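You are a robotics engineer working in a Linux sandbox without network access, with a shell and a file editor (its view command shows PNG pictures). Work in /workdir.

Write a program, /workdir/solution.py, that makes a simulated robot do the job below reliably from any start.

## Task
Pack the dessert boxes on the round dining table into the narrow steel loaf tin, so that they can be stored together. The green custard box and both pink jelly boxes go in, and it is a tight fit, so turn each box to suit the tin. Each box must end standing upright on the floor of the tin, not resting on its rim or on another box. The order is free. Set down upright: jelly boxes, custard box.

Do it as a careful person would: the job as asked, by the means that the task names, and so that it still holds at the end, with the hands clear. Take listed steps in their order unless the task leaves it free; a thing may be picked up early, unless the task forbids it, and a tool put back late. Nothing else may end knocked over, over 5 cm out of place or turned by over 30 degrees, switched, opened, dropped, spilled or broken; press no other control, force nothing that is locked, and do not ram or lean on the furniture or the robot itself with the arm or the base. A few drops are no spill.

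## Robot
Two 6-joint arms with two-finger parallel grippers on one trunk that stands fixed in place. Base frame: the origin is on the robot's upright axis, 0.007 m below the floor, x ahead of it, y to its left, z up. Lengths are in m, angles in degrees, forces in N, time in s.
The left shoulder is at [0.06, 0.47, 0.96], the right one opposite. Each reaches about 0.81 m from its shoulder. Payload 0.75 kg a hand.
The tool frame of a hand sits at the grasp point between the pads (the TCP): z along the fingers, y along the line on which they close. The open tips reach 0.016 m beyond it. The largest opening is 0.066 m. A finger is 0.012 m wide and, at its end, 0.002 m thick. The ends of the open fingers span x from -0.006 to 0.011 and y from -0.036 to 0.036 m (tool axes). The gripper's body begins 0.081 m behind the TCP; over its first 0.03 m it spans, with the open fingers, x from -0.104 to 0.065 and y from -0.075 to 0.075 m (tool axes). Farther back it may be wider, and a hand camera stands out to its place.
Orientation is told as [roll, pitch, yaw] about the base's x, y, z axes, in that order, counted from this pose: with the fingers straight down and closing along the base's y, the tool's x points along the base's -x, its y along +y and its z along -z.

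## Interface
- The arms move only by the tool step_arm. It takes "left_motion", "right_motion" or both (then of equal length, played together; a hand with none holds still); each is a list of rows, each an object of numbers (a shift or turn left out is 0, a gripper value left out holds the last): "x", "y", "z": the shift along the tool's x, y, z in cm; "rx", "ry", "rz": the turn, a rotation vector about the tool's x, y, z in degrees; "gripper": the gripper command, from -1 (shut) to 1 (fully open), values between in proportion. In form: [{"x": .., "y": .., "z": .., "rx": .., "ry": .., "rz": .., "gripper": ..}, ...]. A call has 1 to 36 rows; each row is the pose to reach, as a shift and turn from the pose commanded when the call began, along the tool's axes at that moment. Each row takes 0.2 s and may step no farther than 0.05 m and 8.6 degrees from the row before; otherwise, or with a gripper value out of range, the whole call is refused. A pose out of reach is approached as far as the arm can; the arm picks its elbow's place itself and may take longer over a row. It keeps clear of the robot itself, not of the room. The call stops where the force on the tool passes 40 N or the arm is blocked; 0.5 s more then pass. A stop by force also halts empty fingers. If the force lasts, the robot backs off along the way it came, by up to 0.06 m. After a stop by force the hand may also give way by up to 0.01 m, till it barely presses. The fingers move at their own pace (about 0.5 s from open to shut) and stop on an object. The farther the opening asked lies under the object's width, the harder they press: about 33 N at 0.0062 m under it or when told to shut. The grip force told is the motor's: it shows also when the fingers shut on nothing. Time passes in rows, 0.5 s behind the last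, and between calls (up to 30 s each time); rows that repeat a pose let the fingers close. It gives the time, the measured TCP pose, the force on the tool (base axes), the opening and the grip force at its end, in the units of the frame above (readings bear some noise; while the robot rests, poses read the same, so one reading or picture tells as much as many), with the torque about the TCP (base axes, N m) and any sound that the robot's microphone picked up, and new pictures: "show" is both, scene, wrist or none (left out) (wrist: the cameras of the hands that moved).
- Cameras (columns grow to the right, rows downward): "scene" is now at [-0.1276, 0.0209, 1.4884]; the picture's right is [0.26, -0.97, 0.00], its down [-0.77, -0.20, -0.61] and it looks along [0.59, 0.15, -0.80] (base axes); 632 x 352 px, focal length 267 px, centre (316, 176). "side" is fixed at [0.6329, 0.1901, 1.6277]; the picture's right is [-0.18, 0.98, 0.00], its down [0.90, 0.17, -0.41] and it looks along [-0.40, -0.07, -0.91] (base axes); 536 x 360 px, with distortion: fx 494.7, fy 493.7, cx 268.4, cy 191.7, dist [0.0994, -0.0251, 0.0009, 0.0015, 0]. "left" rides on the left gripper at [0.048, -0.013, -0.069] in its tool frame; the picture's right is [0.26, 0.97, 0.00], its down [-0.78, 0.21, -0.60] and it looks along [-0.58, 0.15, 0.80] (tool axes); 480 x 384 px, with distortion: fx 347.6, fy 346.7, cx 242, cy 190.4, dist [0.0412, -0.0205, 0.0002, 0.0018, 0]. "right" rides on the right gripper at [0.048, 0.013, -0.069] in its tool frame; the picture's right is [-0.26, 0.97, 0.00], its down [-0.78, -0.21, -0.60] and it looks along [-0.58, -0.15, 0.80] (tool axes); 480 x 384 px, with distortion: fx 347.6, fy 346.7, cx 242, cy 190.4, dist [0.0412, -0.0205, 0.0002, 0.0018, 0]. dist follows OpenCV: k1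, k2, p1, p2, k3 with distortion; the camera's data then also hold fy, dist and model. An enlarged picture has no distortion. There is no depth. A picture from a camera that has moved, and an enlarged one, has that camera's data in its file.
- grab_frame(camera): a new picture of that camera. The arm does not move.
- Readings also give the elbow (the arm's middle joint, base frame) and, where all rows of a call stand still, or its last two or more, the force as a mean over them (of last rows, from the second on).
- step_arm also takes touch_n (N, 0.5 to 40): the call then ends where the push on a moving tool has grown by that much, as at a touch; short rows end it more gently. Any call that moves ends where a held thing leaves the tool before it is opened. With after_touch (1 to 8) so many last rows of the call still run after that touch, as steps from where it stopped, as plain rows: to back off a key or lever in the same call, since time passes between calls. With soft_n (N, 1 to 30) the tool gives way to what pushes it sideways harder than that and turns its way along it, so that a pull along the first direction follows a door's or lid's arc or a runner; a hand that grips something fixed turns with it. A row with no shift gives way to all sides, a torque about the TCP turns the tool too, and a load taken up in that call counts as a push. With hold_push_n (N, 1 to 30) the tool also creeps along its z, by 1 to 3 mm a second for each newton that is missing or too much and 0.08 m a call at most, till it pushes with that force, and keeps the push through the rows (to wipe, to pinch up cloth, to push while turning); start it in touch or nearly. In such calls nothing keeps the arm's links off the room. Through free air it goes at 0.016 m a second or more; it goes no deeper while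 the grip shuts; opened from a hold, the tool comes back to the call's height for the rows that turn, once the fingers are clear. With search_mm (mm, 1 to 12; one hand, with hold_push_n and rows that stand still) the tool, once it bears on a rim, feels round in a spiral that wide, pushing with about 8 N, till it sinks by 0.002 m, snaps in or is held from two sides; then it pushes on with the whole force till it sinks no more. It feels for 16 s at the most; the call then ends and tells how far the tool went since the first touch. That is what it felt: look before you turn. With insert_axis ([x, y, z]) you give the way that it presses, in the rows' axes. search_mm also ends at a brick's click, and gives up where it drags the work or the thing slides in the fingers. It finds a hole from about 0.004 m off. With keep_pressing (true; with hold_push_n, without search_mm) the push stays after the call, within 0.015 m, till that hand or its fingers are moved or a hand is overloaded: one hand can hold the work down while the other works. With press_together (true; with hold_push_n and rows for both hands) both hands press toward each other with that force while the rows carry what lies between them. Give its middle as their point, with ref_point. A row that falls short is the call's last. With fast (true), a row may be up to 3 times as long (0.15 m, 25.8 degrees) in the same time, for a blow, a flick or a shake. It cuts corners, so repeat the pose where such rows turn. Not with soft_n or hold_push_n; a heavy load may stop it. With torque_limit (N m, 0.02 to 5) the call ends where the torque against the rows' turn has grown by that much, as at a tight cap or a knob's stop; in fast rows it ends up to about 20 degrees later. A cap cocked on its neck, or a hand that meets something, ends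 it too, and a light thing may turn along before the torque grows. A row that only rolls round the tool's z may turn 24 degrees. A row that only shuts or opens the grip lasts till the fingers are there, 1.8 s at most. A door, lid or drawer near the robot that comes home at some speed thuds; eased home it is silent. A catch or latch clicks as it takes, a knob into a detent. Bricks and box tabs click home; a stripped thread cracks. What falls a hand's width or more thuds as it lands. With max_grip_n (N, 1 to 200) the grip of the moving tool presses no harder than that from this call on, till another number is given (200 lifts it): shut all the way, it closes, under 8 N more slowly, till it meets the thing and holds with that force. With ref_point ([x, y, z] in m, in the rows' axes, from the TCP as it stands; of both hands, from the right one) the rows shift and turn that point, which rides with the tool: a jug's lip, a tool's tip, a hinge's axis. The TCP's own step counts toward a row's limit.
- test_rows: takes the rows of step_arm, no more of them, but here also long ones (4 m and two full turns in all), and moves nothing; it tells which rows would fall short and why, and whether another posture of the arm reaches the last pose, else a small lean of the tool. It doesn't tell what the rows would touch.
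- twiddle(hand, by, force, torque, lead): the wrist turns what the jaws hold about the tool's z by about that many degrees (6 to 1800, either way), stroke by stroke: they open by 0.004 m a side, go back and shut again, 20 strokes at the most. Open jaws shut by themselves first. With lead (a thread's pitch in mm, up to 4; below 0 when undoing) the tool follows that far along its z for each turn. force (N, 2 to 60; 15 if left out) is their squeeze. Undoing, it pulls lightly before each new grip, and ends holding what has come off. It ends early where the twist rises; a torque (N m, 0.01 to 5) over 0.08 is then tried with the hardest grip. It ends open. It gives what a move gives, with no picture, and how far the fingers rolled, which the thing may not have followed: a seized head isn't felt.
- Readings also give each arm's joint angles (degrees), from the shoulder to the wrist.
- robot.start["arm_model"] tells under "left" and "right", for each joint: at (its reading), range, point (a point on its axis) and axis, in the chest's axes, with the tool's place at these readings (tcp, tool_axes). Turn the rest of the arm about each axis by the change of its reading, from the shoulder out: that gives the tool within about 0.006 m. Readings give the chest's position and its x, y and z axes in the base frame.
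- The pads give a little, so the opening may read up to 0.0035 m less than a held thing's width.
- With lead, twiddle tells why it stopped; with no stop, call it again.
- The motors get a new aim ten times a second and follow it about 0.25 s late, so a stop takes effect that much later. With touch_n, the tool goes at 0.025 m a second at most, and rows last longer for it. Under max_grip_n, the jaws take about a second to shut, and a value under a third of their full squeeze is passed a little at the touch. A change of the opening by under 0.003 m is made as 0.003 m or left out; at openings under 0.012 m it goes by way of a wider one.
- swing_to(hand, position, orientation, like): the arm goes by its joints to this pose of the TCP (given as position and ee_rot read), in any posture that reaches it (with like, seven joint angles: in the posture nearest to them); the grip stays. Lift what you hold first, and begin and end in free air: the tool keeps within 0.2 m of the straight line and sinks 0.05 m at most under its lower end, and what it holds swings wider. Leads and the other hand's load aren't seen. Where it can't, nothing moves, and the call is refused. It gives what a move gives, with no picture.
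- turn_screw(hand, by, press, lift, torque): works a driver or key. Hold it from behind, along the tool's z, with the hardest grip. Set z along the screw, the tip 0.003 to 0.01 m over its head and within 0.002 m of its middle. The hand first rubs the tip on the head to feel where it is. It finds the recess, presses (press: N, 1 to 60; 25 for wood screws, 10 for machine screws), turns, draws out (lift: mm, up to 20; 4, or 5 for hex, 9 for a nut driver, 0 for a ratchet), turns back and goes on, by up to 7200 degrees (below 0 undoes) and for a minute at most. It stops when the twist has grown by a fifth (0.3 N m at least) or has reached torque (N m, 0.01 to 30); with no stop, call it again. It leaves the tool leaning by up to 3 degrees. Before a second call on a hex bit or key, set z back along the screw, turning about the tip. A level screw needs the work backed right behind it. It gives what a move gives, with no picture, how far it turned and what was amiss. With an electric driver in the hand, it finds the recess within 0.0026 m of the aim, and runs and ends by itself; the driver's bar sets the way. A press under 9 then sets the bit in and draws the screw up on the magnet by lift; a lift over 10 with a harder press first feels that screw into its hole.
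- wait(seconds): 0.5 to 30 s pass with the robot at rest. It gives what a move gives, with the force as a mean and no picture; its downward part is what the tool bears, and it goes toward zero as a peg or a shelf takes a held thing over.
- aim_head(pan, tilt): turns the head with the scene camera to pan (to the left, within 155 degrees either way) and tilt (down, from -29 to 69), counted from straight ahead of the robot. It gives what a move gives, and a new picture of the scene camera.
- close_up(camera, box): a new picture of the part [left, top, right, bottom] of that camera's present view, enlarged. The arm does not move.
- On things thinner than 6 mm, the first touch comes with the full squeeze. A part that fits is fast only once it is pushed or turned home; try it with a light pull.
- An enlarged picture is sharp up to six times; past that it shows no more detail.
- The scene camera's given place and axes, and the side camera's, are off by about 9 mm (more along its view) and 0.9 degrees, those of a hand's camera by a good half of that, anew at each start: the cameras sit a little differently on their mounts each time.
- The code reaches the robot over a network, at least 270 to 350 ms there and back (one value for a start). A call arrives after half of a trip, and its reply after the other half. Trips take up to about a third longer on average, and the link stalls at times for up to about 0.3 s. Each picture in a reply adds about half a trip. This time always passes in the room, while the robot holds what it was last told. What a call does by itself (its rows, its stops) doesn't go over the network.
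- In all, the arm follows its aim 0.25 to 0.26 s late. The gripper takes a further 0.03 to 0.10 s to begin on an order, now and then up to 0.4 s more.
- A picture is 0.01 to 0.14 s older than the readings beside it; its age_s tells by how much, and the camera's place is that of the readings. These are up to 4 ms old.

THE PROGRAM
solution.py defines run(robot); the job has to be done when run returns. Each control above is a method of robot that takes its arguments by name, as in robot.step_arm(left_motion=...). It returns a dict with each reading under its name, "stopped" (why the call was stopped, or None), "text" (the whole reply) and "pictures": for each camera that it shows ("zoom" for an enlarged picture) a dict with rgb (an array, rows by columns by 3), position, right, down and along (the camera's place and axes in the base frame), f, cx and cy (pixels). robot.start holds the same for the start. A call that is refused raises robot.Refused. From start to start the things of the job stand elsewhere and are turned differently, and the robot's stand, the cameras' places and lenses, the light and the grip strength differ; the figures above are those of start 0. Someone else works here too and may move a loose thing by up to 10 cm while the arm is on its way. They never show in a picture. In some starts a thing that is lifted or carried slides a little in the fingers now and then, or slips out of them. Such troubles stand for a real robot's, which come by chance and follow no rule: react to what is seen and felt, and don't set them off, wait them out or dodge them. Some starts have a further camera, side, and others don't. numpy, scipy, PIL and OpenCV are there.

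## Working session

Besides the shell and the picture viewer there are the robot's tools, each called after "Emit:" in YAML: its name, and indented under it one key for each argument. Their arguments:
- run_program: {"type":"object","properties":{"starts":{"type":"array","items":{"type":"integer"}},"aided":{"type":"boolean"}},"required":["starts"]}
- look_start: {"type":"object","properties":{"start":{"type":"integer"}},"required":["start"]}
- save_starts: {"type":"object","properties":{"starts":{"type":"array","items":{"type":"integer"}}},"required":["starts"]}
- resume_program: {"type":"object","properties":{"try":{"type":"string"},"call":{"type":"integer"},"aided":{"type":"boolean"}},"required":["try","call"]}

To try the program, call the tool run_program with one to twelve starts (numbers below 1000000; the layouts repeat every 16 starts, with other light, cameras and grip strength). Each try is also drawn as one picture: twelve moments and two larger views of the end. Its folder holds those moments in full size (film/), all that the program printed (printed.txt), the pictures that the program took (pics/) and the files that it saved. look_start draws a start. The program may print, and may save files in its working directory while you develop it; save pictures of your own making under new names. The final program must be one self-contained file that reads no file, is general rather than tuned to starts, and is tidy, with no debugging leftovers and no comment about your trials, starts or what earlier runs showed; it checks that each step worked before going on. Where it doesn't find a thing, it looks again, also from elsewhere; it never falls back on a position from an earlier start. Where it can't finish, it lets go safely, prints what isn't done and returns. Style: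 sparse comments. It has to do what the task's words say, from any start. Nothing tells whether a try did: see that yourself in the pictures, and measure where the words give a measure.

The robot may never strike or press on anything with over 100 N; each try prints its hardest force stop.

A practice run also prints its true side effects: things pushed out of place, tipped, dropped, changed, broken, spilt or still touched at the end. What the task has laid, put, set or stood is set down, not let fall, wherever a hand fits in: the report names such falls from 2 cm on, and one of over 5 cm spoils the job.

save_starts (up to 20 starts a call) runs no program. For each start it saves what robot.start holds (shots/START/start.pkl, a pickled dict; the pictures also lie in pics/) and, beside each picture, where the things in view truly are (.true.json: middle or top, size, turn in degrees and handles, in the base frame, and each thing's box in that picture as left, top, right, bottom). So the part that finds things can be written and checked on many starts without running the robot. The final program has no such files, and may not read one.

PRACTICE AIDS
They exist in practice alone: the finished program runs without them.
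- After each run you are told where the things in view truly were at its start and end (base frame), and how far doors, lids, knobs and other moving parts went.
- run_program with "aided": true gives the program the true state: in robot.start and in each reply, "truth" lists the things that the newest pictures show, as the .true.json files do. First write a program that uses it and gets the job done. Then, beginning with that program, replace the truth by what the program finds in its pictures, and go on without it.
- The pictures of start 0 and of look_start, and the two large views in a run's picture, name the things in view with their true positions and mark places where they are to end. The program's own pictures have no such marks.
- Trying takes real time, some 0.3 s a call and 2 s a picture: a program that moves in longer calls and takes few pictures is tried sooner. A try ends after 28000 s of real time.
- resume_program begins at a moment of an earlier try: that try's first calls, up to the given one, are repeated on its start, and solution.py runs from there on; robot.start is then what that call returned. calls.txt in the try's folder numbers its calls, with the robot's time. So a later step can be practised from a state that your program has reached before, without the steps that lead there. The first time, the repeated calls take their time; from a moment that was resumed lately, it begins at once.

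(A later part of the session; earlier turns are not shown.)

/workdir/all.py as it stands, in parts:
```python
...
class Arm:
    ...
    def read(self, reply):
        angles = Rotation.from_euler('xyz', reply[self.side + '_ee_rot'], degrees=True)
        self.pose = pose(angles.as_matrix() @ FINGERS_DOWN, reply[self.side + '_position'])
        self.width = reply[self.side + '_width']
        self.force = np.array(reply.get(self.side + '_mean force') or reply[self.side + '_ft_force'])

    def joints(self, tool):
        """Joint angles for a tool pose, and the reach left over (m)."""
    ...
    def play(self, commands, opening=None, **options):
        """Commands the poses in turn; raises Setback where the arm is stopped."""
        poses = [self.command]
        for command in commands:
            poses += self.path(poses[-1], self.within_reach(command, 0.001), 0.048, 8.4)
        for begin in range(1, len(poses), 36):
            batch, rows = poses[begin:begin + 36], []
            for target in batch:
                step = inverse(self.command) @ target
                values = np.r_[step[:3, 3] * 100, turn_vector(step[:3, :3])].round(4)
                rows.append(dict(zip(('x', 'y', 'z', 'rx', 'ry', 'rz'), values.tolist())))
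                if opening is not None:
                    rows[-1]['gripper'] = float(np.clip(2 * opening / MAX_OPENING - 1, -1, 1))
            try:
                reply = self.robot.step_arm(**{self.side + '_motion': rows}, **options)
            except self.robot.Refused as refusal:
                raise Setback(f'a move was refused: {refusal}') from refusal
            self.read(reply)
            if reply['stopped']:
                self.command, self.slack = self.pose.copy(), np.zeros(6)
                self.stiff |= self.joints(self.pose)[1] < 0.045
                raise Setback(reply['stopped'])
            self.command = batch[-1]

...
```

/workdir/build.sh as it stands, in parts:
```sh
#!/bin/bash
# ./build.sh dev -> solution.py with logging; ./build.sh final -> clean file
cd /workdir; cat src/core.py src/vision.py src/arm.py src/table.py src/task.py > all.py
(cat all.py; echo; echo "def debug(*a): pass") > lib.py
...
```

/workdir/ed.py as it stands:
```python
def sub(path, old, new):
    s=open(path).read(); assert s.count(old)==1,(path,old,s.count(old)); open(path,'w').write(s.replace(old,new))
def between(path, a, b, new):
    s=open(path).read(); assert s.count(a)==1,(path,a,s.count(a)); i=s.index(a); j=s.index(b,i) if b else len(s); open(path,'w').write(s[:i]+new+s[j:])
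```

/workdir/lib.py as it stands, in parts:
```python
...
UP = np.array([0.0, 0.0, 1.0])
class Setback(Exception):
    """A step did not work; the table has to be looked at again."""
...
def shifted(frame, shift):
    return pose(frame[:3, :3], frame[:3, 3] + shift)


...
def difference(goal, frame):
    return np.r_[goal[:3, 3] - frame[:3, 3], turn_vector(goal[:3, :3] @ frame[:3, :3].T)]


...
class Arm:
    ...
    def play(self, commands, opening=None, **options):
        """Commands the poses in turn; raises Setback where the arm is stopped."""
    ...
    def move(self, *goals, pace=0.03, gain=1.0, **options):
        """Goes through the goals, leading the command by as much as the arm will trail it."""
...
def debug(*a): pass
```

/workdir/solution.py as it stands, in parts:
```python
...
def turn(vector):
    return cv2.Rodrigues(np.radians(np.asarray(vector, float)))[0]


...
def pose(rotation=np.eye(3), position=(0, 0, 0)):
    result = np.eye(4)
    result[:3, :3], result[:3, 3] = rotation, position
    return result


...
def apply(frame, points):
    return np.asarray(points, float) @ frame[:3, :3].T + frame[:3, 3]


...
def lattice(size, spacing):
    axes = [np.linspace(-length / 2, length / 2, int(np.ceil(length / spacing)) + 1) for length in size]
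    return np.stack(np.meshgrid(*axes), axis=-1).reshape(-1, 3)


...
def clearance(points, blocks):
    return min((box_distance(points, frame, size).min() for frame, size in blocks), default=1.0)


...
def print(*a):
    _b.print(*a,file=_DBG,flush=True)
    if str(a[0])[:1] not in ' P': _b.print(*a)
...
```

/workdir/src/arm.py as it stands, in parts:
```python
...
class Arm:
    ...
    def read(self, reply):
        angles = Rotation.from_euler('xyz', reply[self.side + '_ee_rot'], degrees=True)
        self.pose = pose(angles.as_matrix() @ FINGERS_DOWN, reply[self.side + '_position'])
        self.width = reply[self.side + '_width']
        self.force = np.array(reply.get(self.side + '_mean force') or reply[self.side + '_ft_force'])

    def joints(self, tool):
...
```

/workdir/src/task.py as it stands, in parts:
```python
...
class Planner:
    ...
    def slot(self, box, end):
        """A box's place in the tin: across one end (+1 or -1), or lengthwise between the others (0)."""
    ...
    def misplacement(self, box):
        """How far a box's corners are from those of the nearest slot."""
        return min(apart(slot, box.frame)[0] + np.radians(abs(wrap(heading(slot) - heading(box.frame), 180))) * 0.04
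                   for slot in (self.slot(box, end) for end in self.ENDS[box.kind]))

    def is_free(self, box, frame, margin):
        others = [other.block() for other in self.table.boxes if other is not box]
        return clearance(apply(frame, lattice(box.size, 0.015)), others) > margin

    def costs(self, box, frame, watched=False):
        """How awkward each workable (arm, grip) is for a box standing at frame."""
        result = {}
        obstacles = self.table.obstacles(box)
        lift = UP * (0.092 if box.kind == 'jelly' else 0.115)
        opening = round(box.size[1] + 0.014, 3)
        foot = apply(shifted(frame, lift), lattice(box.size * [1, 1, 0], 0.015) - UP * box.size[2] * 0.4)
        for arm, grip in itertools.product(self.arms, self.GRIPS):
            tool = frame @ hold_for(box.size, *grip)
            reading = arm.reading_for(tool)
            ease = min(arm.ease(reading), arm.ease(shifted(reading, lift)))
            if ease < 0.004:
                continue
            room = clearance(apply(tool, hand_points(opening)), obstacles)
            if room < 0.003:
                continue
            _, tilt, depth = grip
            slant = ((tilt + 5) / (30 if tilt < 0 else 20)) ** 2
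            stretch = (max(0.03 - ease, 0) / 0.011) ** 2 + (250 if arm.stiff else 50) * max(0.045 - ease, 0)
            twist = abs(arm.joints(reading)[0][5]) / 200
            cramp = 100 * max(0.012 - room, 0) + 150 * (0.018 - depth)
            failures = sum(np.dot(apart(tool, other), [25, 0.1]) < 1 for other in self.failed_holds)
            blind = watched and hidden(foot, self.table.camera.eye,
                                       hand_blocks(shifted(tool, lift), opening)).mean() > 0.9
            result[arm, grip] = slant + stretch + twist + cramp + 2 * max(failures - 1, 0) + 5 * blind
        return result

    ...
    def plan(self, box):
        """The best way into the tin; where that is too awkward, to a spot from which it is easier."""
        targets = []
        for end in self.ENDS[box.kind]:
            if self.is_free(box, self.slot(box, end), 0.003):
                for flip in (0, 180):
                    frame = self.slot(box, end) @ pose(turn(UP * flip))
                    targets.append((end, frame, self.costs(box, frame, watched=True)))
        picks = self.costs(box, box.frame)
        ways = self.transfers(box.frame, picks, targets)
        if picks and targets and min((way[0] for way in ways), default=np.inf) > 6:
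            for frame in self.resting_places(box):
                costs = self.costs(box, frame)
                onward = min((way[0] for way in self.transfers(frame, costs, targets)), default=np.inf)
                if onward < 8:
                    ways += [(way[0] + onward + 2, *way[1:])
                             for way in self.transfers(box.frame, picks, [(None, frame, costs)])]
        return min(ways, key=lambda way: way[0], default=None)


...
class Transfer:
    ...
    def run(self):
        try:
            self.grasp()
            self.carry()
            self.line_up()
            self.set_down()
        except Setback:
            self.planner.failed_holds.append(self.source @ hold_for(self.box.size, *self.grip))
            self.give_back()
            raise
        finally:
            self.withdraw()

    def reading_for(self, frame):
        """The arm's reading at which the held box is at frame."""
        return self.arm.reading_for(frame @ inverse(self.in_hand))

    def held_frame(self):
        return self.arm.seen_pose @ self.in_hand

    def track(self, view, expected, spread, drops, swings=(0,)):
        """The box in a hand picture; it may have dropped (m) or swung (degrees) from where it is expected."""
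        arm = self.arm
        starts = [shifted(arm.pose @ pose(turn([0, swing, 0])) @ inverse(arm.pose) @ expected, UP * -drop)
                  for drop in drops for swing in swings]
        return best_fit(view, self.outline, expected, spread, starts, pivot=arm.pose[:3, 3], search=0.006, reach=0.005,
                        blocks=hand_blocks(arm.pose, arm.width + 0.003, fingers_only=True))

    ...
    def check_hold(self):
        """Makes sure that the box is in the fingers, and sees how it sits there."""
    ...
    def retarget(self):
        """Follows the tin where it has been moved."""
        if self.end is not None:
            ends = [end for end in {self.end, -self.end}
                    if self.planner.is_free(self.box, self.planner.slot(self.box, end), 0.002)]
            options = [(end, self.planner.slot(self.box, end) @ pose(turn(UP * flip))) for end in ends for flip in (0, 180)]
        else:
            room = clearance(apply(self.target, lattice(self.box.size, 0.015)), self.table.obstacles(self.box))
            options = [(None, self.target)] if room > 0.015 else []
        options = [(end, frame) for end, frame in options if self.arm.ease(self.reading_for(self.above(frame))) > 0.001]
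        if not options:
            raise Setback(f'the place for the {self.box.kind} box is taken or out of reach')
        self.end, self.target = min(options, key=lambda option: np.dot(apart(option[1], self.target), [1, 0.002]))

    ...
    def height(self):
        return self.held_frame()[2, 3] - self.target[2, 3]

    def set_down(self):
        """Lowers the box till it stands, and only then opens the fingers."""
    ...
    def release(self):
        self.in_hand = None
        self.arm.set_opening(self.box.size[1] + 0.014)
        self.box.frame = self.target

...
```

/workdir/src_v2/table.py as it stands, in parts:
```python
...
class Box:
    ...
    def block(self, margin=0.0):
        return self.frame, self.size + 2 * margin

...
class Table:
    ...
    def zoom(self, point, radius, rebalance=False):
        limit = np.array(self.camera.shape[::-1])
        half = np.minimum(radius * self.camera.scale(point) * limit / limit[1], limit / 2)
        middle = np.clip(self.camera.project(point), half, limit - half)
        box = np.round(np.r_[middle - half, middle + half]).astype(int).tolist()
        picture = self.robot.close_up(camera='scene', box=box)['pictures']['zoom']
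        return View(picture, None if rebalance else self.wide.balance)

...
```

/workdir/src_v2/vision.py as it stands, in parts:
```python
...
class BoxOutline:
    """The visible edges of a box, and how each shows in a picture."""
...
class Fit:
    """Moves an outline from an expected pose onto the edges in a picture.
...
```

```bash
cd /workdir && python3 - <<'EOF'
from ed import *
between('src/task.py','    def set_down(self):','    def release(self):','''    def set_down(self):
        """Lowers the box till it stands, and only then opens the fingers."""
        for stop in (0.04, 0.012):
            steps = max(int(np.ceil((self.height() - stop) / 0.012)), 0)
            for rise in np.linspace(self.height(), stop, steps + 1)[1:]:
                self.lower_to(rise)
            self.check_hold()
        self.touch_down()
        if self.height() > 0.007:
            self.check_hold()
            if self.height() > 0.009:
                raise Setback(f'the {self.box.kind} box does not get down to the floor')
        self.release()

    def lower_to(self, rise):
        """Gives up where the hand lags by more than its friction explains."""
        lag = 0.0
        while lag < 0.022:
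            self.arm.move(self.reading_for(shifted(self.target, UP * rise)), pace=0.008)
            debug('lower', rise, difference(self.held_frame(), shifted(self.target, UP * rise)), self.arm.force[2])
            if self.height() < rise + 0.006:
                return
            lag += self.height() - rise
        raise Setback(f'the {self.box.kind} box meets something on its way down')

    def touch_down(self):
        """Creeps down till the hand no longer follows, then takes the pressure off."""
        arm = self.arm
        commands, heights, window = [arm.command], [self.height()], 4
        while len(heights) < window or heights[-window] - heights[-1] > 0.0025:
            if heights[-1] < -0.045:
                raise Setback(f'the {self.box.kind} box finds no ground')
            arm.play([shifted(arm.command, UP * -0.0025)] * 2)
            commands.append(arm.command)
            heights.append(self.height())
            window = 4 if heights[-1] < 0.007 else 8
        debug('touch', *(round(level * 1000, 1) for level in heights), difference(self.held_frame(), self.target))
        arm.play([shifted(commands[-window], UP * 0.003)])

''')
EOF
cat ed.py; grep -n "def release" -B3 -A3 src/task.py; grep -h "touch" runs/00[89]*/dbg.txt | cut -c1-110 | awk '{$1="";print}' | head -70
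```

```text
def sub(path, old, new):
    s=open(path).read(); assert s.count(old)==1,(path,old,s.count(old)); open(path,'w').write(s.replace(old,new))
def between(path, a, b, new):
    s=open(path).read(); assert s.count(a)==1,(path,a,s.count(a)); i=s.index(a); j=s.index(b,i) if b else len(s); open(path,'w').write(s[:i]+new+s[j:])
358-        debug('touch', *(round(level * 1000, 1) for level in heights), difference(self.held_frame(), self.target))
359-        arm.play([shifted(commands[-window], UP * 0.003)])
360-
361:    def release(self):
362-        self.in_hand = None
363-        self.arm.set_opening(self.box.size[1] + 0.014)
364-        self.box.frame = self.target
 touch 12 9.2 7 4 1.8 -0.2 -0.3 -0.9 -1.2 [1.0 -2.1 -1.2|-0.6 -0.2 0.2]
 touch 10.9 9 6.6 3.1 1.3 1.2 1.2 [-0.1 1.4 1.2|0.2 -0.1 -0.2]
 touch 12.5 10.4 7.9 5.5 2.7 0.4 -0.1 -0.4 -0.8 [0.7 -0.4 -0.8|-0.0 0.0 -0.1]
 touch 11.9 10.1 7.4 4.1 1.9 0.9 0.6 0.6 [-0.5 -1.0 0.6|-0.1 0.3 -0.4]
 touch 12.8 9.9 6.9 4.5 2.2 -0.4 -1.6 -2.2 -2.3 [0.2 1.3 -2.3|0.5 0.3 -0.4]
 touch 13.4 10.8 8.2 5.4 2.4 1.2 1.1 1 [1.7 -2.0 1.0|0.0 -0.8 -0.0]
 touch 11.8 10 7.5 5.3 2.4 0 -0.3 -0.6 -0.8 [1.8 -2.9 -0.8|-0.8 -0.5 -0.0]
 touch 13.3 10.9 5.8 4.7 2.3 -0.1 -0.3 -0.5 -1 [0.1 4.3 -1.0|1.1 -0.3 0.1]
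 touch 11.8 8.4 7 4 2.2 -0.2 -0.5 -0.7 -1.2 [0.3 -1.6 -1.2|-0.4 0.0 -0.1]
 touch 12.3 9.5 7.3 3.1 1.6 1.5 1.1 [0.8 1.4 1.1|0.2 0.1 -0.0]
 touch 10.5 8.6 6 4.2 0.4 -1.1 -1.8 -1.8 [2.0 -2.0 -1.8|-0.4 -0.6 -0.2]
 touch 10.9 9.1 6.4 4.2 1.1 -0.4 -0.5 -0.8 [1.0 -0.6 -0.8|-0.1 0.1 0.1]
 touch 12 8.4 6.8 4.2 1.6 -0.4 -0.7 -0.8 [1.0 -1.2 -0.8|-0.5 -0.2 -0.4]
 touch 11 8.6 7 4.5 3.1 0.9 0.6 -0.7 -0.7 [1.6 4.3 -0.7|0.8 1.4 0.1]
 touch 12.5 10 6.6 4.4 2.4 0.1 -0.9 -1.3 -1.5 [1.9 -1.7 -1.5|-0.8 -0.1 0.2]
 touch 11.6 10.2 7.8 6.3 3.9 1 -0.1 -0.3 0 [0.2 -1.7 0.0|-0.4 0.1 -0.1]
 touch 14 12.3 8.7 6.4 3.7 1.6 0.6 -1 -1.1 -1.2 [2.8 3.1 -1.2|0.5 -0.5 0.4]
 touch 10.8 10.3 8.9 6.3 2.2 0.4 0.2 -0.3 -1.1 [0.2 -2.5 -1.1|-0.3 -0.3 0.2]
 touch 12.6 10.9 7.6 5.5 2.2 -0 -0.3 -0.3 -0.6 [2.4 -3.1 -0.6|-0.8 -0.5 0.1]
 touch 11.6 9.2 6.2 3.9 1.9 0.2 -0.8 -0.9 -0.7 [0.3 -0.9 -0.7|-0.3 -0.1 -0.2]
 touch 10.9 9.4 5.5 4.1 2.3 0.7 0.6 0.2 [1.3 4.0 0.2|0.7 -0.1 0.4]
 touch 14.6 11.9 9 6.5 4.1 0.8 -0.4 -0.8 -0.9 [2.0 -0.4 -0.9|-0.2 -0.1 0.2]
 touch 12.7 10.7 7.3 4 2.6 0.2 -0.6 -0.8 -0.9 [0.3 -1.0 -0.9|-0.7 -0.0 0.1]
 touch 11.9 9.2 7.1 3.9 2 0.2 -0.8 -1.3 -1.3 [0.4 1.2 -1.3|0.2 0.2 0.0]
 touch 11 8.2 6.3 4.6 2.2 0.2 0.1 0.2 [1.3 -3.7 0.2|-1.1 -0.4 0.1]
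 touch 12.2 9.6 7.8 5.3 2 0.1 -0.7 -0.8 -1.1 [2.1 -1.8 -1.1|-0.7 -0.8 -0.5]
 touch 13.6 11.7 7.8 5.2 2.6 1.4 -0.6 -0.7 -0.8 [0.7 0.7 -0.8|0.2 -0.1 -0.1]
 touch 11.4 9.8 7.3 4.8 2.2 0.5 0.2 -0.1 [0.7 -0.3 -0.1|-0.1 -0.1 0.1]
 touch 12.5 8.9 6.6 4 1.7 0.4 -0.2 -0.2 [1.8 -1.2 -0.2|-0.4 -0.1 -0.0]
 touch 13.5 9.3 7.9 5.3 2.6 0.6 -2.7 -2.7 -3 -3 [1.2 3.1 -3.0|0.4 -0.5 0.0]
 touch 12.6 9.5 7.2 5 3.4 0.7 0.3 -0.4 -0.6 [4.8 -0.7 -0.6|-0.2 -1.4 0.2]
 touch 12.6 9.3 6.5 3.8 1.8 -0.5 -0.8 -1.2 -1.4 [2.4 -1.9 -1.4|-0.7 -0.2 0.3]
 touch 12.6 10.3 7.8 5.2 2.8 0.3 -0.9 -1 -1 [1.3 -2.8 -1.0|-0.6 -0.6 -0.1]
 touch 12.3 9.8 8.8 5.4 3.7 0.4 0.3 0.2 -0.1 [3.0 2.5 -0.1|0.1 -0.7 -0.1]
 touch 11.9 10.1 8.2 4.9 2.6 0.1 0.1 -1 -1.2 [4.0 -0.3 -1.2|-0.1 -0.7 -0.2]
 touch 7.9 6.3 4.8 0.4 -0.5 -0.5 -0.6 [2.1 -3.0 -0.6|0.3 -0.2 0.2]
 touch 13 10.2 7.9 5.5 3 0.3 -0.8 -0.8 -1.6 [3.4 -0.4 -1.6|-0.1 -1.0 -0.1]
 touch 10.6 8.3 6.8 5.2 2.9 2.1 -0.2 -0.7 -0.6 -0.7 [4.1 -3.9 -0.7|-0.6 -0.4 -0.1]
 touch 13.3 10.7 8.2 6 3.4 1.2 -0.2 -0.4 -0.9 [2.5 1.4 -0.9|0.4 -0.6 -0.5]
 touch 10 9.8 7.3 4.8 2.1 -0.1 -0.3 -0.6 -0.6 [1.1 -2.0 -0.6|-0.4 -0.2 0.2]
 touch 10 7 5.4 3.5 0.7 0.6 0.1 -0 [3.3 -2.0 -0.0|-1.1 -2.4 -0.0]
 touch 12.2 10.2 7.6 6.1 3.8 1.6 -1.1 -1.2 -1.1 -1.1 [1.1 -1.8 -1.1|-0.5 -0.1 -0.2]
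 touch 15.1 11.8 8.5 5.9 3.7 1.8 0.7 -0 -0.9 -0.9 [2.9 5.1 -0.9|0.9 -1.1 0.4]
 touch 11.9 9.5 6.4 3.9 2.3 0.1 -0.7 -0.8 -0.8 [-0.3 -1.7 -0.8|-0.2 -0.3 0.3]
 touch 11.9 8.6 5.6 3.9 1.1 -0.4 -0.8 -0.8 [0.7 -1.0 -0.8|-0.2 -0.1 0.3]
 touch 6.7 4.1 1.7 1.6 1.6 1.4 [-0.1 -0.8 1.4|-0.2 2.2 -0.6]
 touch 12.8 9.7 6 4.5 1.6 0.9 0.8 0.7 [0.7 1.0 0.7|0.1 0.2 -0.4]
 touch 14.4 9.8 8.3 6.6 4.9 2.4 1.1 0.5 -0 [1.8 -4.0 -0.0|-0.5 -0.0 0.7]
 touch 12.3 9.9 7.6 4.6 1.6 -0.4 -0.8 -1.2 -1.2 [2.4 -2.0 -1.2|-0.3 -0.7 -0.4]
 touch 14.9 12.9 10.4 10.1 6 3.7 1.8 -0.3 -0.7 -1.2 -2.1 [4.3 4.2 -2.1|1.0 -0.9 -0.0]
 touch 13.5 9 7.4 5 2.6 0.1 -0 -0.1 -0.7 [1.3 -1.5 -0.7|-0.5 -0.5 -0.1]
 touch 10.6 9.7 7.8 5.4 1.7 -0.2 -0.4 -0.6 [0.3 -0.7 -0.6|-0.2 -0.3 0.2]
 touch 12.3 10 7.5 4.5 1.6 0.1 -0.3 -0.4 [0.7 -1.2 -0.4|-0.5 -0.1 -0.4]
 touch 11.7 10.7 7.9 7.9 6.2 3.4 -0 -1.1 -1.1 -1.4 [1.7 2.5 -1.4|-0.1 0.3 -0.1]
 touch 11.3 9.3 6.9 3.6 2.1 -0.5 -1 -1.2 -1.3 [-0.2 0.6 -1.3|0.0 -0.0 0.2]
 touch 13.4 10.3 7.3 5.3 3 0.6 -0.2 -0.6 -0.7 [0.8 -1.0 -0.7|-0.4 0.3 0.3]
 touch 10.8 8.5 6.3 3.8 1.3 0.6 0.1 -0.1 [-0.5 1.4 -0.1|0.4 0.1 0.3]
 touch 9.1 8 6.2 5.3 2.7 1 0.3 0.3 [0.9 0.8 0.3|0.7 -0.4 -0.1]
 touch 12.2 9.2 7.1 2.8 1.7 1.5 1.3 [2.2 -1.0 1.3|-0.5 -0.6 0.2]
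 touch 12.2 10.8 8.2 5.8 2.8 0.3 0.1 -0.2 -0.3 [2.6 -2.5 -0.3|-1.1 -0.6 -0.1]
 touch 11.1 9.4 7.4 5.3 1.2 1.2 1.3 1 [1.9 1.5 1.0|0.5 -0.3 0.7]
 touch 10.5 8.2 6.2 3.6 2.1 0.7 0.3 0.3 [0.2 -2.8 0.3|-0.6 0.0 -0.0]
```

```bash
cd /workdir && python3 - <<'EOF'
from ed import *
sub('src/arm.py',"self.stiff |= self.joints(self.pose)[1] < 0.045","self.stiff |= 'force' in reply['stopped'] and self.joints(self.pose)[1] < 0.045")
sub('build.sh','cat src/core.py src/vision.py src/arm.py src/table.py src/task.py > all.py',
 '''python3 -c "print('\\n\\n\\n'.join(open(f'src/{n}.py').read().strip() for n in 'core vision arm table task'.split()))" > all.py''')
EOF
./build.sh final; awk 'length>120{print FILENAME":"NR": "$0}' solution.py; python3 -m pyflakes solution.py 2>&1 | head; python3 -m pycodestyle --max-line-length=120 solution.py 2>&1 | head
python3 - <<'EOF'
import re,collections,ast
s=open('/workdir/solution.py').read(); c=collections.Counter(re.findall(r'\w+',s))
t=ast.parse(s)
names={n.name for n in ast.walk(t) if isinstance(n,(ast.FunctionDef,ast.ClassDef))}|{n.id for n in ast.walk(t) if isinstance(n,ast.Name) and isinstance(n.ctx,ast.Store)}|{n.arg for n in ast.walk(t) if isinstance(n,ast.arg)}
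print([n for n in names if c[n]<2])
st={n.attr for n in ast.walk(t) if isinstance(n,ast.Attribute) and isinstance(n.ctx,ast.Store)}; ld={n.attr for n in ast.walk(t) if isinstance(n,ast.Attribute) and isinstance(n.ctx,ast.Load)}
print(st-ld)
for f in ast.walk(t):
    if isinstance(f,ast.FunctionDef):
        S={n.id for n in ast.walk(f) if isinstance(n,ast.Name) and isinstance(n.ctx,ast.Store)}|{a.arg for a in f.args.args}
        Ld={n.id for n in ast.walk(f) if isinstance(n,ast.Name) and isinstance(n.ctx,ast.Load)}
        if S-Ld-{'_','self'}: print(f.name,S-Ld-{'_','self'})
EOF
```

```text
1253 solution.py
solution.py:243:                 yield (apply(frame, [middle - half, middle + half]), apply(frame, normals[facing.argmax()] * self.size / 2),
solution.py:778:         fit = Fit(self.zoom(box.frame[:3, 3], 0.11), BoxOutline(box.kind), box.frame, [0.004, 0.004, 0.003, 0.5, 0.5, 2],
solution.py:1028:             slid = self.track(view, expected, [0.008, 0.008, 0.03, 6, 6, 3], np.arange(-0.025, 0.05, 0.005), (-12, 0, 12))
solution.py:1044:             options = [(end, self.planner.slot(self.box, end) @ pose(turn(UP * flip))) for end in ends for flip in (0, 180)]
python3.13: No module named pyflakes
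python3.13: No module named pycodestyle
[]
{'force'}
plausible {'margin'}
```

```bash
cd /workdir && python3 - <<'EOF'
from ed import *
sub('src/vision.py','''                yield (apply(frame, [middle - half, middle + half]), apply(frame, normals[facing.argmax()] * self.size / 2),
                       'crease' if facing.min() > 0.03 else 'border', weight)
''','''                face = normals[facing.argmax()] * self.size / 2
                style = 'crease' if facing.min() > 0.03 else 'border'
                yield apply(frame, [middle - half, middle + half]), apply(frame, face), style, weight
''')
sub('src/table.py','''        fit = Fit(self.zoom(box.frame[:3, 3], 0.11), BoxOutline(box.kind), box.frame, [0.004, 0.004, 0.003, 0.5, 0.5, 2],
''','''        view = self.zoom(box.frame[:3, 3], 0.11)
        fit = Fit(view, BoxOutline(box.kind), box.frame, [0.004, 0.004, 0.003, 0.5, 0.5, 2],
''')
sub('src/task.py','''            slid = self.track(view, expected, [0.008, 0.008, 0.03, 6, 6, 3], np.arange(-0.025, 0.05, 0.005), (-12, 0, 12))
''','''            drops = np.arange(-0.025, 0.05, 0.005)
            slid = self.track(view, expected, [0.008, 0.008, 0.03, 6, 6, 3], drops, (-12, 0, 12))
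''')
sub('src/task.py','''            ends = [end for end in {self.end, -self.end}
                    if self.planner.is_free(self.box, self.planner.slot(self.box, end), 0.002)]
            options = [(end, self.planner.slot(self.box, end) @ pose(turn(UP * flip))) for end in ends for flip in (0, 180)]
''','''            options = self.planner.free_slots(self.box, 0.002)
''')
between('src/task.py','    def is_free(','    def costs(','''    def free_slots(self, box, margin):
        """The (end, frame) of each slot that has room for the box, both ways round."""
        others = [other.block() for other in self.table.boxes if other is not box]
        slots = {end: self.slot(box, end) for end in self.ENDS[box.kind]}
        return [(end, slot @ pose(turn(UP * flip))) for end, slot in slots.items() for flip in (0, 180)
                if clearance(apply(slot, lattice(box.size, 0.015)), others) > margin]

''')
sub('src/task.py','''        targets = []
        for end in self.ENDS[box.kind]:
            if self.is_free(box, self.slot(box, end), 0.003):
                for flip in (0, 180):
                    frame = self.slot(box, end) @ pose(turn(UP * flip))
                    targets.append((end, frame, self.costs(box, frame, watched=True)))
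''','''        targets = [(end, frame, self.costs(box, frame, watched=True)) for end, frame in self.free_slots(box, 0.003)]
''')
sub('src/task.py','''"""How far a box's corners are from those of the nearest slot."""''','''"""How far a box is from its nearest slot (m), a turn counting as the way that its ends go."""''')
sub('src/task.py','''        except Setback:
            self.planner.failed_holds''','''        except Exception:
            self.planner.failed_holds''')
sub('src/arm.py','''        self.force = np.array(reply.get(self.side + '_mean force') or reply[self.side + '_ft_force'])
''','')
sub('src/task.py',', self.arm.force[2])',')')
EOF
./build.sh final; awk 'length>120{print FILENAME":"NR": "$0}' solution.py; ./build.sh dev; python3 p1.py | head -6
```

```text
1251 solution.py
1309 solution.py
 0 | jl   0   0 18  1 (100,107) | jr 180 -10 18 No ( 47, 68) | jl   0   0 18 -1 ( 45, 63) | cl 180   0 18  0 ( 49, 88)
 1 | jl   0   0 18  1 (102, 99) | jr   0   0 18 -1 ( 93, 52) | cl 180   5 18  0 ( 39, 72)
 2 | jl   0   0 18  1 (103, 84) | jr   0   0 18 -1 (101, 64) | cl   0 -30 18  0 ( 40, 94)
 3 | jl   0   0 18  1 (105, 85) | jr 180   0 18 -1 ( 94, 57) | cl   0 -25 18  0 ( 39, 86)
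 4 | jl   0   0 18  1 ( 96,105) | jr 180   0 18 -1 ( 84, 26) | cl 180  -5 18  0 ( 61, 78)
 5 | jl 180   0 18  1 (104, 92) | jr 180 -10 18 No ( 48, 78) | jl 180 -20  3 -1 ( 47, 53) | cl   0 -25 18  0 ( 39,100)
```

Emit:
run_program:
  starts: [80,81,83,84,85,86,88,89,91,92,93,95]

```text
start 80: the program ran to its end; ended at 300 s after 229 calls; force stops 0; side effects: none; picture: runs/010_start80/film.png
truly, at the start (base frame, m): jelly powder box middle [0.413, 0.368, 0.787], turned 7.0 degrees; loaf tin top [0.389, 0.144, 0.746], turned 7.0 degrees; jelly powder box middle [0.465, -0.069, 0.787], turned 7.0 degrees; custard powder box middle [0.511, 0.219, 0.807], turned -83.0 degrees; loaf tin middle [0.389, 0.144, 0.777], turned 7.0 degrees
truly, at the end (base frame, m): jelly powder box middle [0.379, 0.213, 0.791], turned 6.0 degrees; loaf tin top [0.389, 0.143, 0.746], turned 7.0 degrees; jelly powder box middle [0.394, 0.073, 0.791], turned 7.0 degrees; custard powder box middle [0.384, 0.143, 0.811], turned -83.0 degrees
truly, parts that move: kitchen timer dial turns from 0 (shut) to 355 (open) degrees: 0 at the start, 0 to 0 on the way, 0 at the end
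All three boxes stand in the tin.
cpu 29

start 81: the program ran to its end; ended at 307 s after 238 calls; force stops 0; side effects: none; picture: runs/010_start81/film.png
truly, at the start (base frame, m): jelly powder box middle [0.48, 0.232, 0.804], turned 3.0 degrees; loaf tin top [0.442, 0.01, 0.763], turned 3.0 degrees; jelly powder box middle [0.504, -0.207, 0.804], turned 3.0 degrees; custard powder box middle [0.569, 0.077, 0.824], turned -87.0 degrees; loaf tin middle [0.442, 0.01, 0.794], turned 3.0 degrees
truly, at the end (base frame, m): jelly powder box middle [0.438, 0.081, 0.808], turned 2.0 degrees; loaf tin top [0.442, 0.01, 0.763], turned 3.0 degrees; jelly powder box middle [0.444, -0.062, 0.808], turned 3.0 degrees; custard powder box middle [0.445, 0.01, 0.828], turned -86.0 degrees
truly, parts that move: kitchen timer dial turns from 0 (shut) to 355 (open) degrees: 0 at the start, 0 to 0 on the way, 0 at the end
Looking again: the jelly box has slid down in the fingers
All three boxes stand in the tin.
cpu 29

start 83: the program ran to its end; ended at 243 s after 190 calls; force stops 0; side effects: none; picture: runs/010_start83/film.png
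truly, at the start (base frame, m): jelly powder box middle [0.425, 0.253, 0.793], turned 0.0 degrees; loaf tin top [0.375, 0.033, 0.752], turned 0.0 degrees; jelly powder box middle [0.424, -0.187, 0.793], turned 0.0 degrees; custard powder box middle [0.505, 0.092, 0.813], turned -90.0 degrees; loaf tin middle [0.375, 0.033, 0.783], turned 0.0 degrees; kitchen timer dial middle [0.674, -0.168, 0.795], turned to 0.0 degrees (shut 0.0, open 355.0); kitchen timer middle [0.674, -0.168, 0.765], turned -90.0 degrees
truly, at the end (base frame, m): jelly powder box middle [0.374, 0.104, 0.797], turned -1.0 degrees; loaf tin top [0.375, 0.033, 0.752], turned 0.0 degrees; jelly powder box middle [0.373, -0.039, 0.797], turned 0.0 degrees; custard powder box middle [0.373, 0.032, 0.817], turned -90.0 degrees
truly, parts that move: kitchen timer dial turns from 0 (shut) to 355 (open) degrees: 0 at the start, 0 to 0 on the way, 0 at the end
All three boxes stand in the tin.
cpu 19

start 84: the program ran to its end; ended at 249 s after 192 calls; force stops 0; side effects: none; picture: runs/010_start84/film.png
truly, at the start (base frame, m): jelly powder box middle [0.351, 0.318, 0.795], turned 5.0 degrees; loaf tin top [0.32, 0.095, 0.754], turned 5.0 degrees; jelly powder box middle [0.388, -0.12, 0.795], turned 5.0 degrees; custard powder box middle [0.444, 0.165, 0.815], turned -85.0 degrees; loaf tin middle [0.32, 0.095, 0.785], turned 5.0 degrees; kitchen timer dial middle [0.635, -0.079, 0.798], turned to 0.0 degrees (shut 0.0, open 355.0); kitchen timer middle [0.635, -0.079, 0.767], turned -85.0 degrees; round dining table middle [0.619, 0.12, 0.373], turned -85.0 degrees
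truly, at the end (base frame, m): jelly powder box middle [0.314, 0.165, 0.799], turned 3.0 degrees; loaf tin top [0.32, 0.094, 0.754], turned 5.0 degrees; jelly powder box middle [0.325, 0.021, 0.799], turned 6.0 degrees; custard powder box middle [0.319, 0.092, 0.819], turned -85.0 degrees
truly, parts that move: kitchen timer dial turns from 0 (shut) to 355 (open) degrees: 0 at the start, 0 to 0 on the way, 0 at the end
All three boxes stand in the tin.
cpu 19

start 85: the program ran to its end; ended at 441 s after 328 calls; force stops 0; side effects: none; picture: runs/010_start85/film.png
truly, at the start (base frame, m): jelly powder box middle [0.468, 0.339, 0.788], turned 4.0 degrees; loaf tin top [0.432, 0.117, 0.747], turned 4.0 degrees; jelly powder box middle [0.496, -0.1, 0.788], turned 4.0 degrees; custard powder box middle [0.558, 0.185, 0.808], turned -86.0 degrees; loaf tin middle [0.432, 0.117, 0.778], turned 4.0 degrees; kitchen timer dial middle [0.744, -0.064, 0.791], turned to 0.0 degrees (shut 0.0, open 355.0); kitchen timer middle [0.744, -0.064, 0.76], turned -86.0 degrees
truly, at the end (base frame, m): jelly powder box middle [0.429, 0.187, 0.792], turned 3.0 degrees; loaf tin top [0.432, 0.116, 0.747], turned 4.0 degrees; jelly powder box middle [0.436, 0.043, 0.792], turned 4.0 degrees; custard powder box middle [0.437, 0.114, 0.812], turned -86.0 degrees
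truly, parts that move: kitchen timer dial turns from 0 (shut) to 355 (open) degrees: 0 at the start, 0 to 0 on the way, 0 at the end
Looking again: the jelly box has slid down in the fingers
Looking again: the custard box has slid down in the fingers
All three boxes stand in the tin.
cpu 41

start 86: the program ran to its end; ended at 229 s after 179 calls; force stops 0; side effects: none; picture: runs/010_start86/film.png
truly, at the start (base frame, m): jelly powder box middle [0.408, 0.224, 0.803], turned 4.0 degrees; loaf tin top [0.374, 0.001, 0.762], turned 4.0 degrees; jelly powder box middle [0.439, -0.215, 0.803], turned 4.0 degrees; custard powder box middle [0.499, 0.07, 0.823], turned -86.0 degrees; loaf tin middle [0.374, 0.001, 0.793], turned 4.0 degrees; kitchen timer dial middle [0.687, -0.178, 0.805], turned to 0.0 degrees (shut 0.0, open 355.0); round dining table middle [0.673, 0.022, 0.38], turned -86.0 degrees; kitchen timer middle [0.687, -0.178, 0.775], turned -86.0 degrees
truly, at the end (base frame, m): jelly powder box middle [0.367, 0.074, 0.807], turned 3.0 degrees; loaf tin top [0.374, 0.001, 0.762], turned 4.0 degrees; jelly powder box middle [0.378, -0.068, 0.807], turned 4.0 degrees; custard powder box middle [0.372, 0.006, 0.827], turned -86.0 degrees
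truly, parts that move: kitchen timer dial turns from 0 (shut) to 355 (open) degrees: 0 at the start, 0 to 0 on the way, 0 at the end
All three boxes stand in the tin.
cpu 22

start 88: the program ran to its end; ended at 298 s after 221 calls; force stops 0; side effects: none; picture: runs/010_start88/film.png
truly, at the start (base frame, m): jelly powder box middle [0.473, 0.319, 0.789], turned 4.0 degrees; loaf tin top [0.439, 0.096, 0.748], turned 4.0 degrees; jelly powder box middle [0.505, -0.119, 0.789], turned 4.0 degrees; custard powder box middle [0.564, 0.166, 0.809], turned -86.0 degrees; loaf tin middle [0.439, 0.096, 0.779], turned 4.0 degrees
truly, at the end (base frame, m): jelly powder box middle [0.433, 0.167, 0.793], turned 4.0 degrees; loaf tin top [0.439, 0.096, 0.748], turned 4.0 degrees; jelly powder box middle [0.443, 0.025, 0.793], turned 4.0 degrees; custard powder box middle [0.436, 0.095, 0.813], turned -87.0 degrees
truly, parts that move: kitchen timer dial turns from 0 (shut) to 355 (open) degrees: 0 at the start, 0 to 0 on the way, 0 at the end
All three boxes stand in the tin.
cpu 29

start 89: the program ran to its end; ended at 363 s after 275 calls; force stops 0; side effects: none; picture: runs/010_start89/film.png
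truly, at the start (base frame, m): jelly powder box middle [0.447, 0.289, 0.798], turned -2.0 degrees; loaf tin top [0.388, 0.072, 0.757], turned -2.0 degrees; jelly powder box middle [0.429, -0.15, 0.798], turned -2.0 degrees; custard powder box middle [0.52, 0.126, 0.818], turned -92.0 degrees; loaf tin middle [0.388, 0.072, 0.788], turned -2.0 degrees
truly, at the end (base frame, m): jelly powder box middle [0.391, 0.142, 0.802], turned -3.0 degrees; loaf tin top [0.388, 0.072, 0.757], turned -2.0 degrees; jelly powder box middle [0.384, -0.002, 0.802], turned -2.0 degrees; custard powder box middle [0.39, 0.067, 0.822], turned -91.0 degrees
truly, parts that move: kitchen timer dial turns from 0 (shut) to 355 (open) degrees: 0 at the start, 0 to 0 on the way, 0 at the end
Looking again: the jelly box has slid down in the fingers
!! 140 ['stopped in row 8 (right hand): the held thing left the tool; the commanded pose is now the measured one']
Looking again: stopped in row 8 (right hand): the held thing left the tool; the commanded pose is now the measured one
All three boxes stand in the tin.
cpu 38

start 91: the program ran to its end; ended at 267 s after 213 calls; force stops 0; side effects: none; picture: runs/010_start91/film.png
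truly, at the start (base frame, m): jelly powder box middle [0.414, 0.326, 0.801], turned 4.0 degrees; loaf tin top [0.379, 0.103, 0.76], turned 4.0 degrees; jelly powder box middle [0.444, -0.113, 0.801], turned 4.0 degrees; custard powder box middle [0.505, 0.172, 0.821], turned -86.0 degrees; loaf tin middle [0.379, 0.103, 0.791], turned 4.0 degrees; kitchen timer dial middle [0.692, -0.077, 0.804], turned to 0.0 degrees (shut 0.0, open 355.0); kitchen timer middle [0.692, -0.077, 0.773], turned -86.0 degrees; round dining table middle [0.679, 0.123, 0.379], turned -86.0 degrees
truly, at the end (base frame, m): jelly powder box middle [0.369, 0.177, 0.805], turned 3.0 degrees; loaf tin top [0.379, 0.103, 0.76], turned 4.0 degrees; jelly powder box middle [0.382, 0.032, 0.805], turned 4.0 degrees; custard powder box middle [0.374, 0.105, 0.825], turned -86.0 degrees
truly, parts that move: kitchen timer dial turns from 0 (shut) to 355 (open) degrees: 0 at the start, 0 to 0 on the way, 0 at the end
!! 85 ['stopped in row 6 (right hand): the held thing left the tool; the commanded pose is now the measured one']
Looking again: stopped in row 6 (right hand): the held thing left the tool; the commanded pose is now the measured one
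All three boxes stand in the tin.
cpu 32

start 92: the program ran to its end; ended at 359 s after 274 calls; force stops 0; side effects: none; picture: runs/010_start92/film.png
truly, at the start (base frame, m): jelly powder box middle [0.365, 0.293, 0.802], turned 5.0 degrees; loaf tin top [0.336, 0.07, 0.761], turned 5.0 degrees; jelly powder box middle [0.407, -0.145, 0.802], turned 5.0 degrees; custard powder box middle [0.46, 0.142, 0.822], turned -85.0 degrees; loaf tin middle [0.336, 0.07, 0.792], turned 5.0 degrees; kitchen timer dial middle [0.654, -0.101, 0.805], turned to 0.0 degrees (shut 0.0, open 355.0); kitchen timer middle [0.654, -0.101, 0.774], turned -85.0 degrees; round dining table middle [0.635, 0.098, 0.38], turned -85.0 degrees
truly, at the end (base frame, m): jelly powder box middle [0.33, 0.141, 0.806], turned 5.0 degrees; loaf tin top [0.337, 0.069, 0.761], turned 5.0 degrees; jelly powder box middle [0.343, -0.004, 0.806], turned 5.0 degrees; custard powder box middle [0.337, 0.069, 0.826], turned -84.0 degrees
truly, parts that move: kitchen timer dial turns from 0 (shut) to 355 (open) degrees: 0 at the start, 0 to 0 on the way, 0 at the end
!! 30 ['stopped in row 8 (left hand): the held thing left the tool; the commanded pose is now the measured one']
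Looking again: stopped in row 8 (left hand): the held thing left the tool; the commanded pose is now the measured one
Looking again: the jelly box has slid down in the fingers
!! 155 ['stopped in row 7 (left hand): the held thing left the tool; the commanded pose is now the measured one']
Looking again: stopped in row 7 (left hand): the held thing left the tool; the commanded pose is now the measured one
All three boxes stand in the tin.
cpu 31

start 93: the program ran to its end; ended at 304 s after 223 calls; force stops 0; side effects: none; picture: runs/010_start93/film.png
truly, at the start (base frame, m): jelly powder box middle [0.423, 0.349, 0.796], turned 5.0 degrees; loaf tin top [0.39, 0.126, 0.755], turned 5.0 degrees; jelly powder box middle [0.457, -0.09, 0.796], turned 5.0 degrees; custard powder box middle [0.515, 0.196, 0.816], turned -85.0 degrees; loaf tin middle [0.39, 0.126, 0.786], turned 5.0 degrees; kitchen timer dial middle [0.705, -0.05, 0.798], turned to 0.0 degrees (shut 0.0, open 355.0)
truly, at the end (base frame, m): jelly powder box middle [0.383, 0.199, 0.8], turned 4.0 degrees; loaf tin top [0.39, 0.125, 0.755], turned 5.0 degrees; jelly powder box middle [0.396, 0.054, 0.8], turned 5.0 degrees; custard powder box middle [0.39, 0.126, 0.82], turned -85.0 degrees
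truly, parts that move: kitchen timer dial turns from 0 (shut) to 355 (open) degrees: 0 at the start, 0 to 0 on the way, 0 at the end
All three boxes stand in the tin.
cpu 28

start 95: the program ran to its end; ended at 229 s after 176 calls; force stops 0; side effects: none; picture: runs/010_start95/film.png
truly, at the start (base frame, m): jelly powder box middle [0.399, 0.276, 0.801], turned 7.0 degrees; loaf tin top [0.375, 0.052, 0.76], turned 7.0 degrees; jelly powder box middle [0.45, -0.161, 0.801], turned 7.0 degrees; custard powder box middle [0.497, 0.126, 0.821], turned -83.0 degrees; loaf tin middle [0.375, 0.052, 0.791], turned 7.0 degrees; round dining table middle [0.673, 0.087, 0.378], turned -83.0 degrees
truly, at the end (base frame, m): jelly powder box middle [0.365, 0.123, 0.805], turned 6.0 degrees; loaf tin top [0.375, 0.052, 0.76], turned 7.0 degrees; jelly powder box middle [0.381, -0.019, 0.805], turned 7.0 degrees; custard powder box middle [0.373, 0.052, 0.825], turned -83.0 degrees
truly, parts that move: kitchen timer dial turns from 0 (shut) to 355 (open) degrees: 0 at the start, 0 to 0 on the way, 0 at the end
All three boxes stand in the tin.
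cpu 19
```

View /workdir/runs/010_start85/film.png

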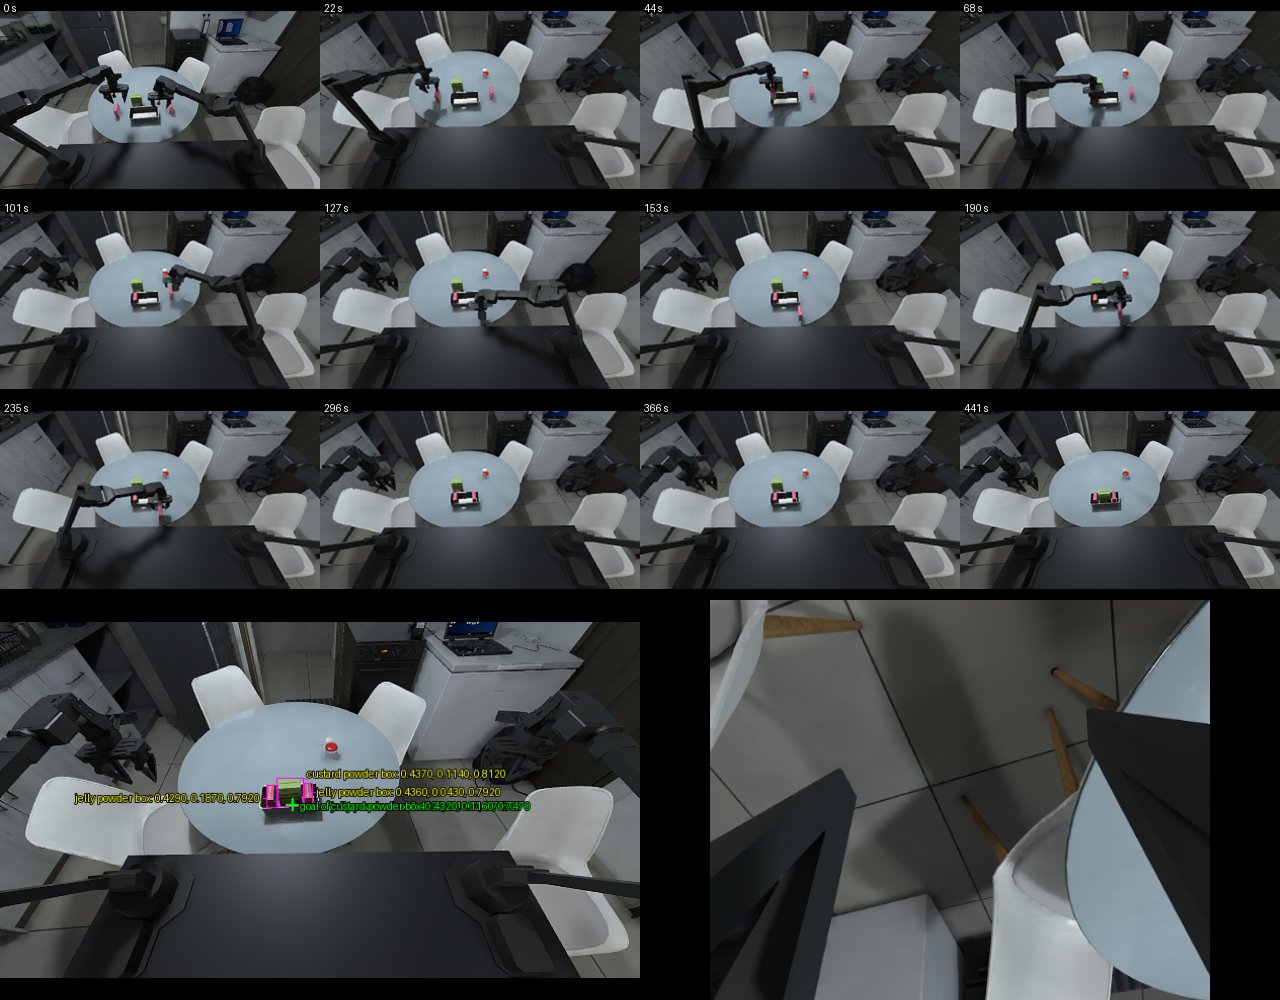

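```bash
cd /workdir && cat > margins.py <<'EOF'
import sys,re,glob,collections
M=collections.defaultdict(list)
for f in sorted(sum((glob.glob(f'runs/{p}_*/dbg.txt') for p in sys.argv[1:]),[])):
    s=f.split('start')[1].split('/')[0]
    for l in open(f):
        m=re.match(r' #(\d+) (\w+).*?[\]>] ([-\d.e]+) ([-\d.e]+)',l)
        if m and m[2] in('tin','box','sight','moved','approach','hold','rim','held'): M[m[2]].append((float(m[3]),float(m[4]),s+'#'+m[1]))
        m=re.match(r' #(\d+) hold \[(.*?)\|',l)
        if m and abs(float(m[2].split()[2]))>7: print(s,l.strip())
for k,v in M.items(): print(k,len(v),sorted(v)[:4])
EOF
python3 margins.py 010
```

```text
81 #30 hold [-0.0 2.3 -30.3|-0.6 -0.5 -1.0] 0.997 3.54 0.0272
85 #128 hold [-0.9 0.9 -27.9|1.1 0.2 1.0] 0.955 2.83 0.0272
85 #241 hold [-0.6 1.9 -29.2|0.3 0.6 0.5] 0.962 2.88 0.0469
89 #89 hold [-1.8 1.1 -27.8|1.0 -0.5 0.8] 1 3.75 0.027
92 #56 hold [-3.8 1.3 -27.1|1.2 -0.6 -0.0] 1 4 0.0274
tin 105 [(0.893, 8.0, '85#325'), (0.906, 8.0, '86#176'), (0.906, 8.0, '93#220'), (0.91, 8.0, '89#272')]
box 276 [(0.935, 0.102, '91#170'), (0.965, 0.456, '89#273'), (0.967, 0.184, '89#234'), (0.968, 0.0773, '93#221')]
sight 49 [(0.901, 5.01, '85#10'), (0.933, 5.75, '89#10'), (0.953, 5.13, '85#113'), (0.955, 5.18, '85#164')]
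moved 49 [(0.937, 7.06, '89#11'), (0.942, 7.12, '93#11'), (0.955, 7.11, '80#11'), (0.957, 6.21, '84#11')]
approach 161 [(0.942, 4.21, '92#173'), (0.963, 4.0, '89#160'), (0.963, 4.24, '92#148'), (0.978, 4.0, '84#82')]
hold 256 [(0.879, 4.23, '89#193'), (0.882, 4.01, '89#172'), (0.883, 4.25, '89#182'), (0.884, 2.42, '86#142')]
rim 72 [(0.984, 7.21, '80#140'), (0.985, 7.21, '80#144'), (0.987, 7.17, '93#137'), (0.991, 7.17, '86#82')]
held 72 [(0.923, 4.54, '85#299'), (0.935, 4.79, '85#296'), (0.97, 4.58, '86#151'), (0.98, 4.6, '89#34')]
```

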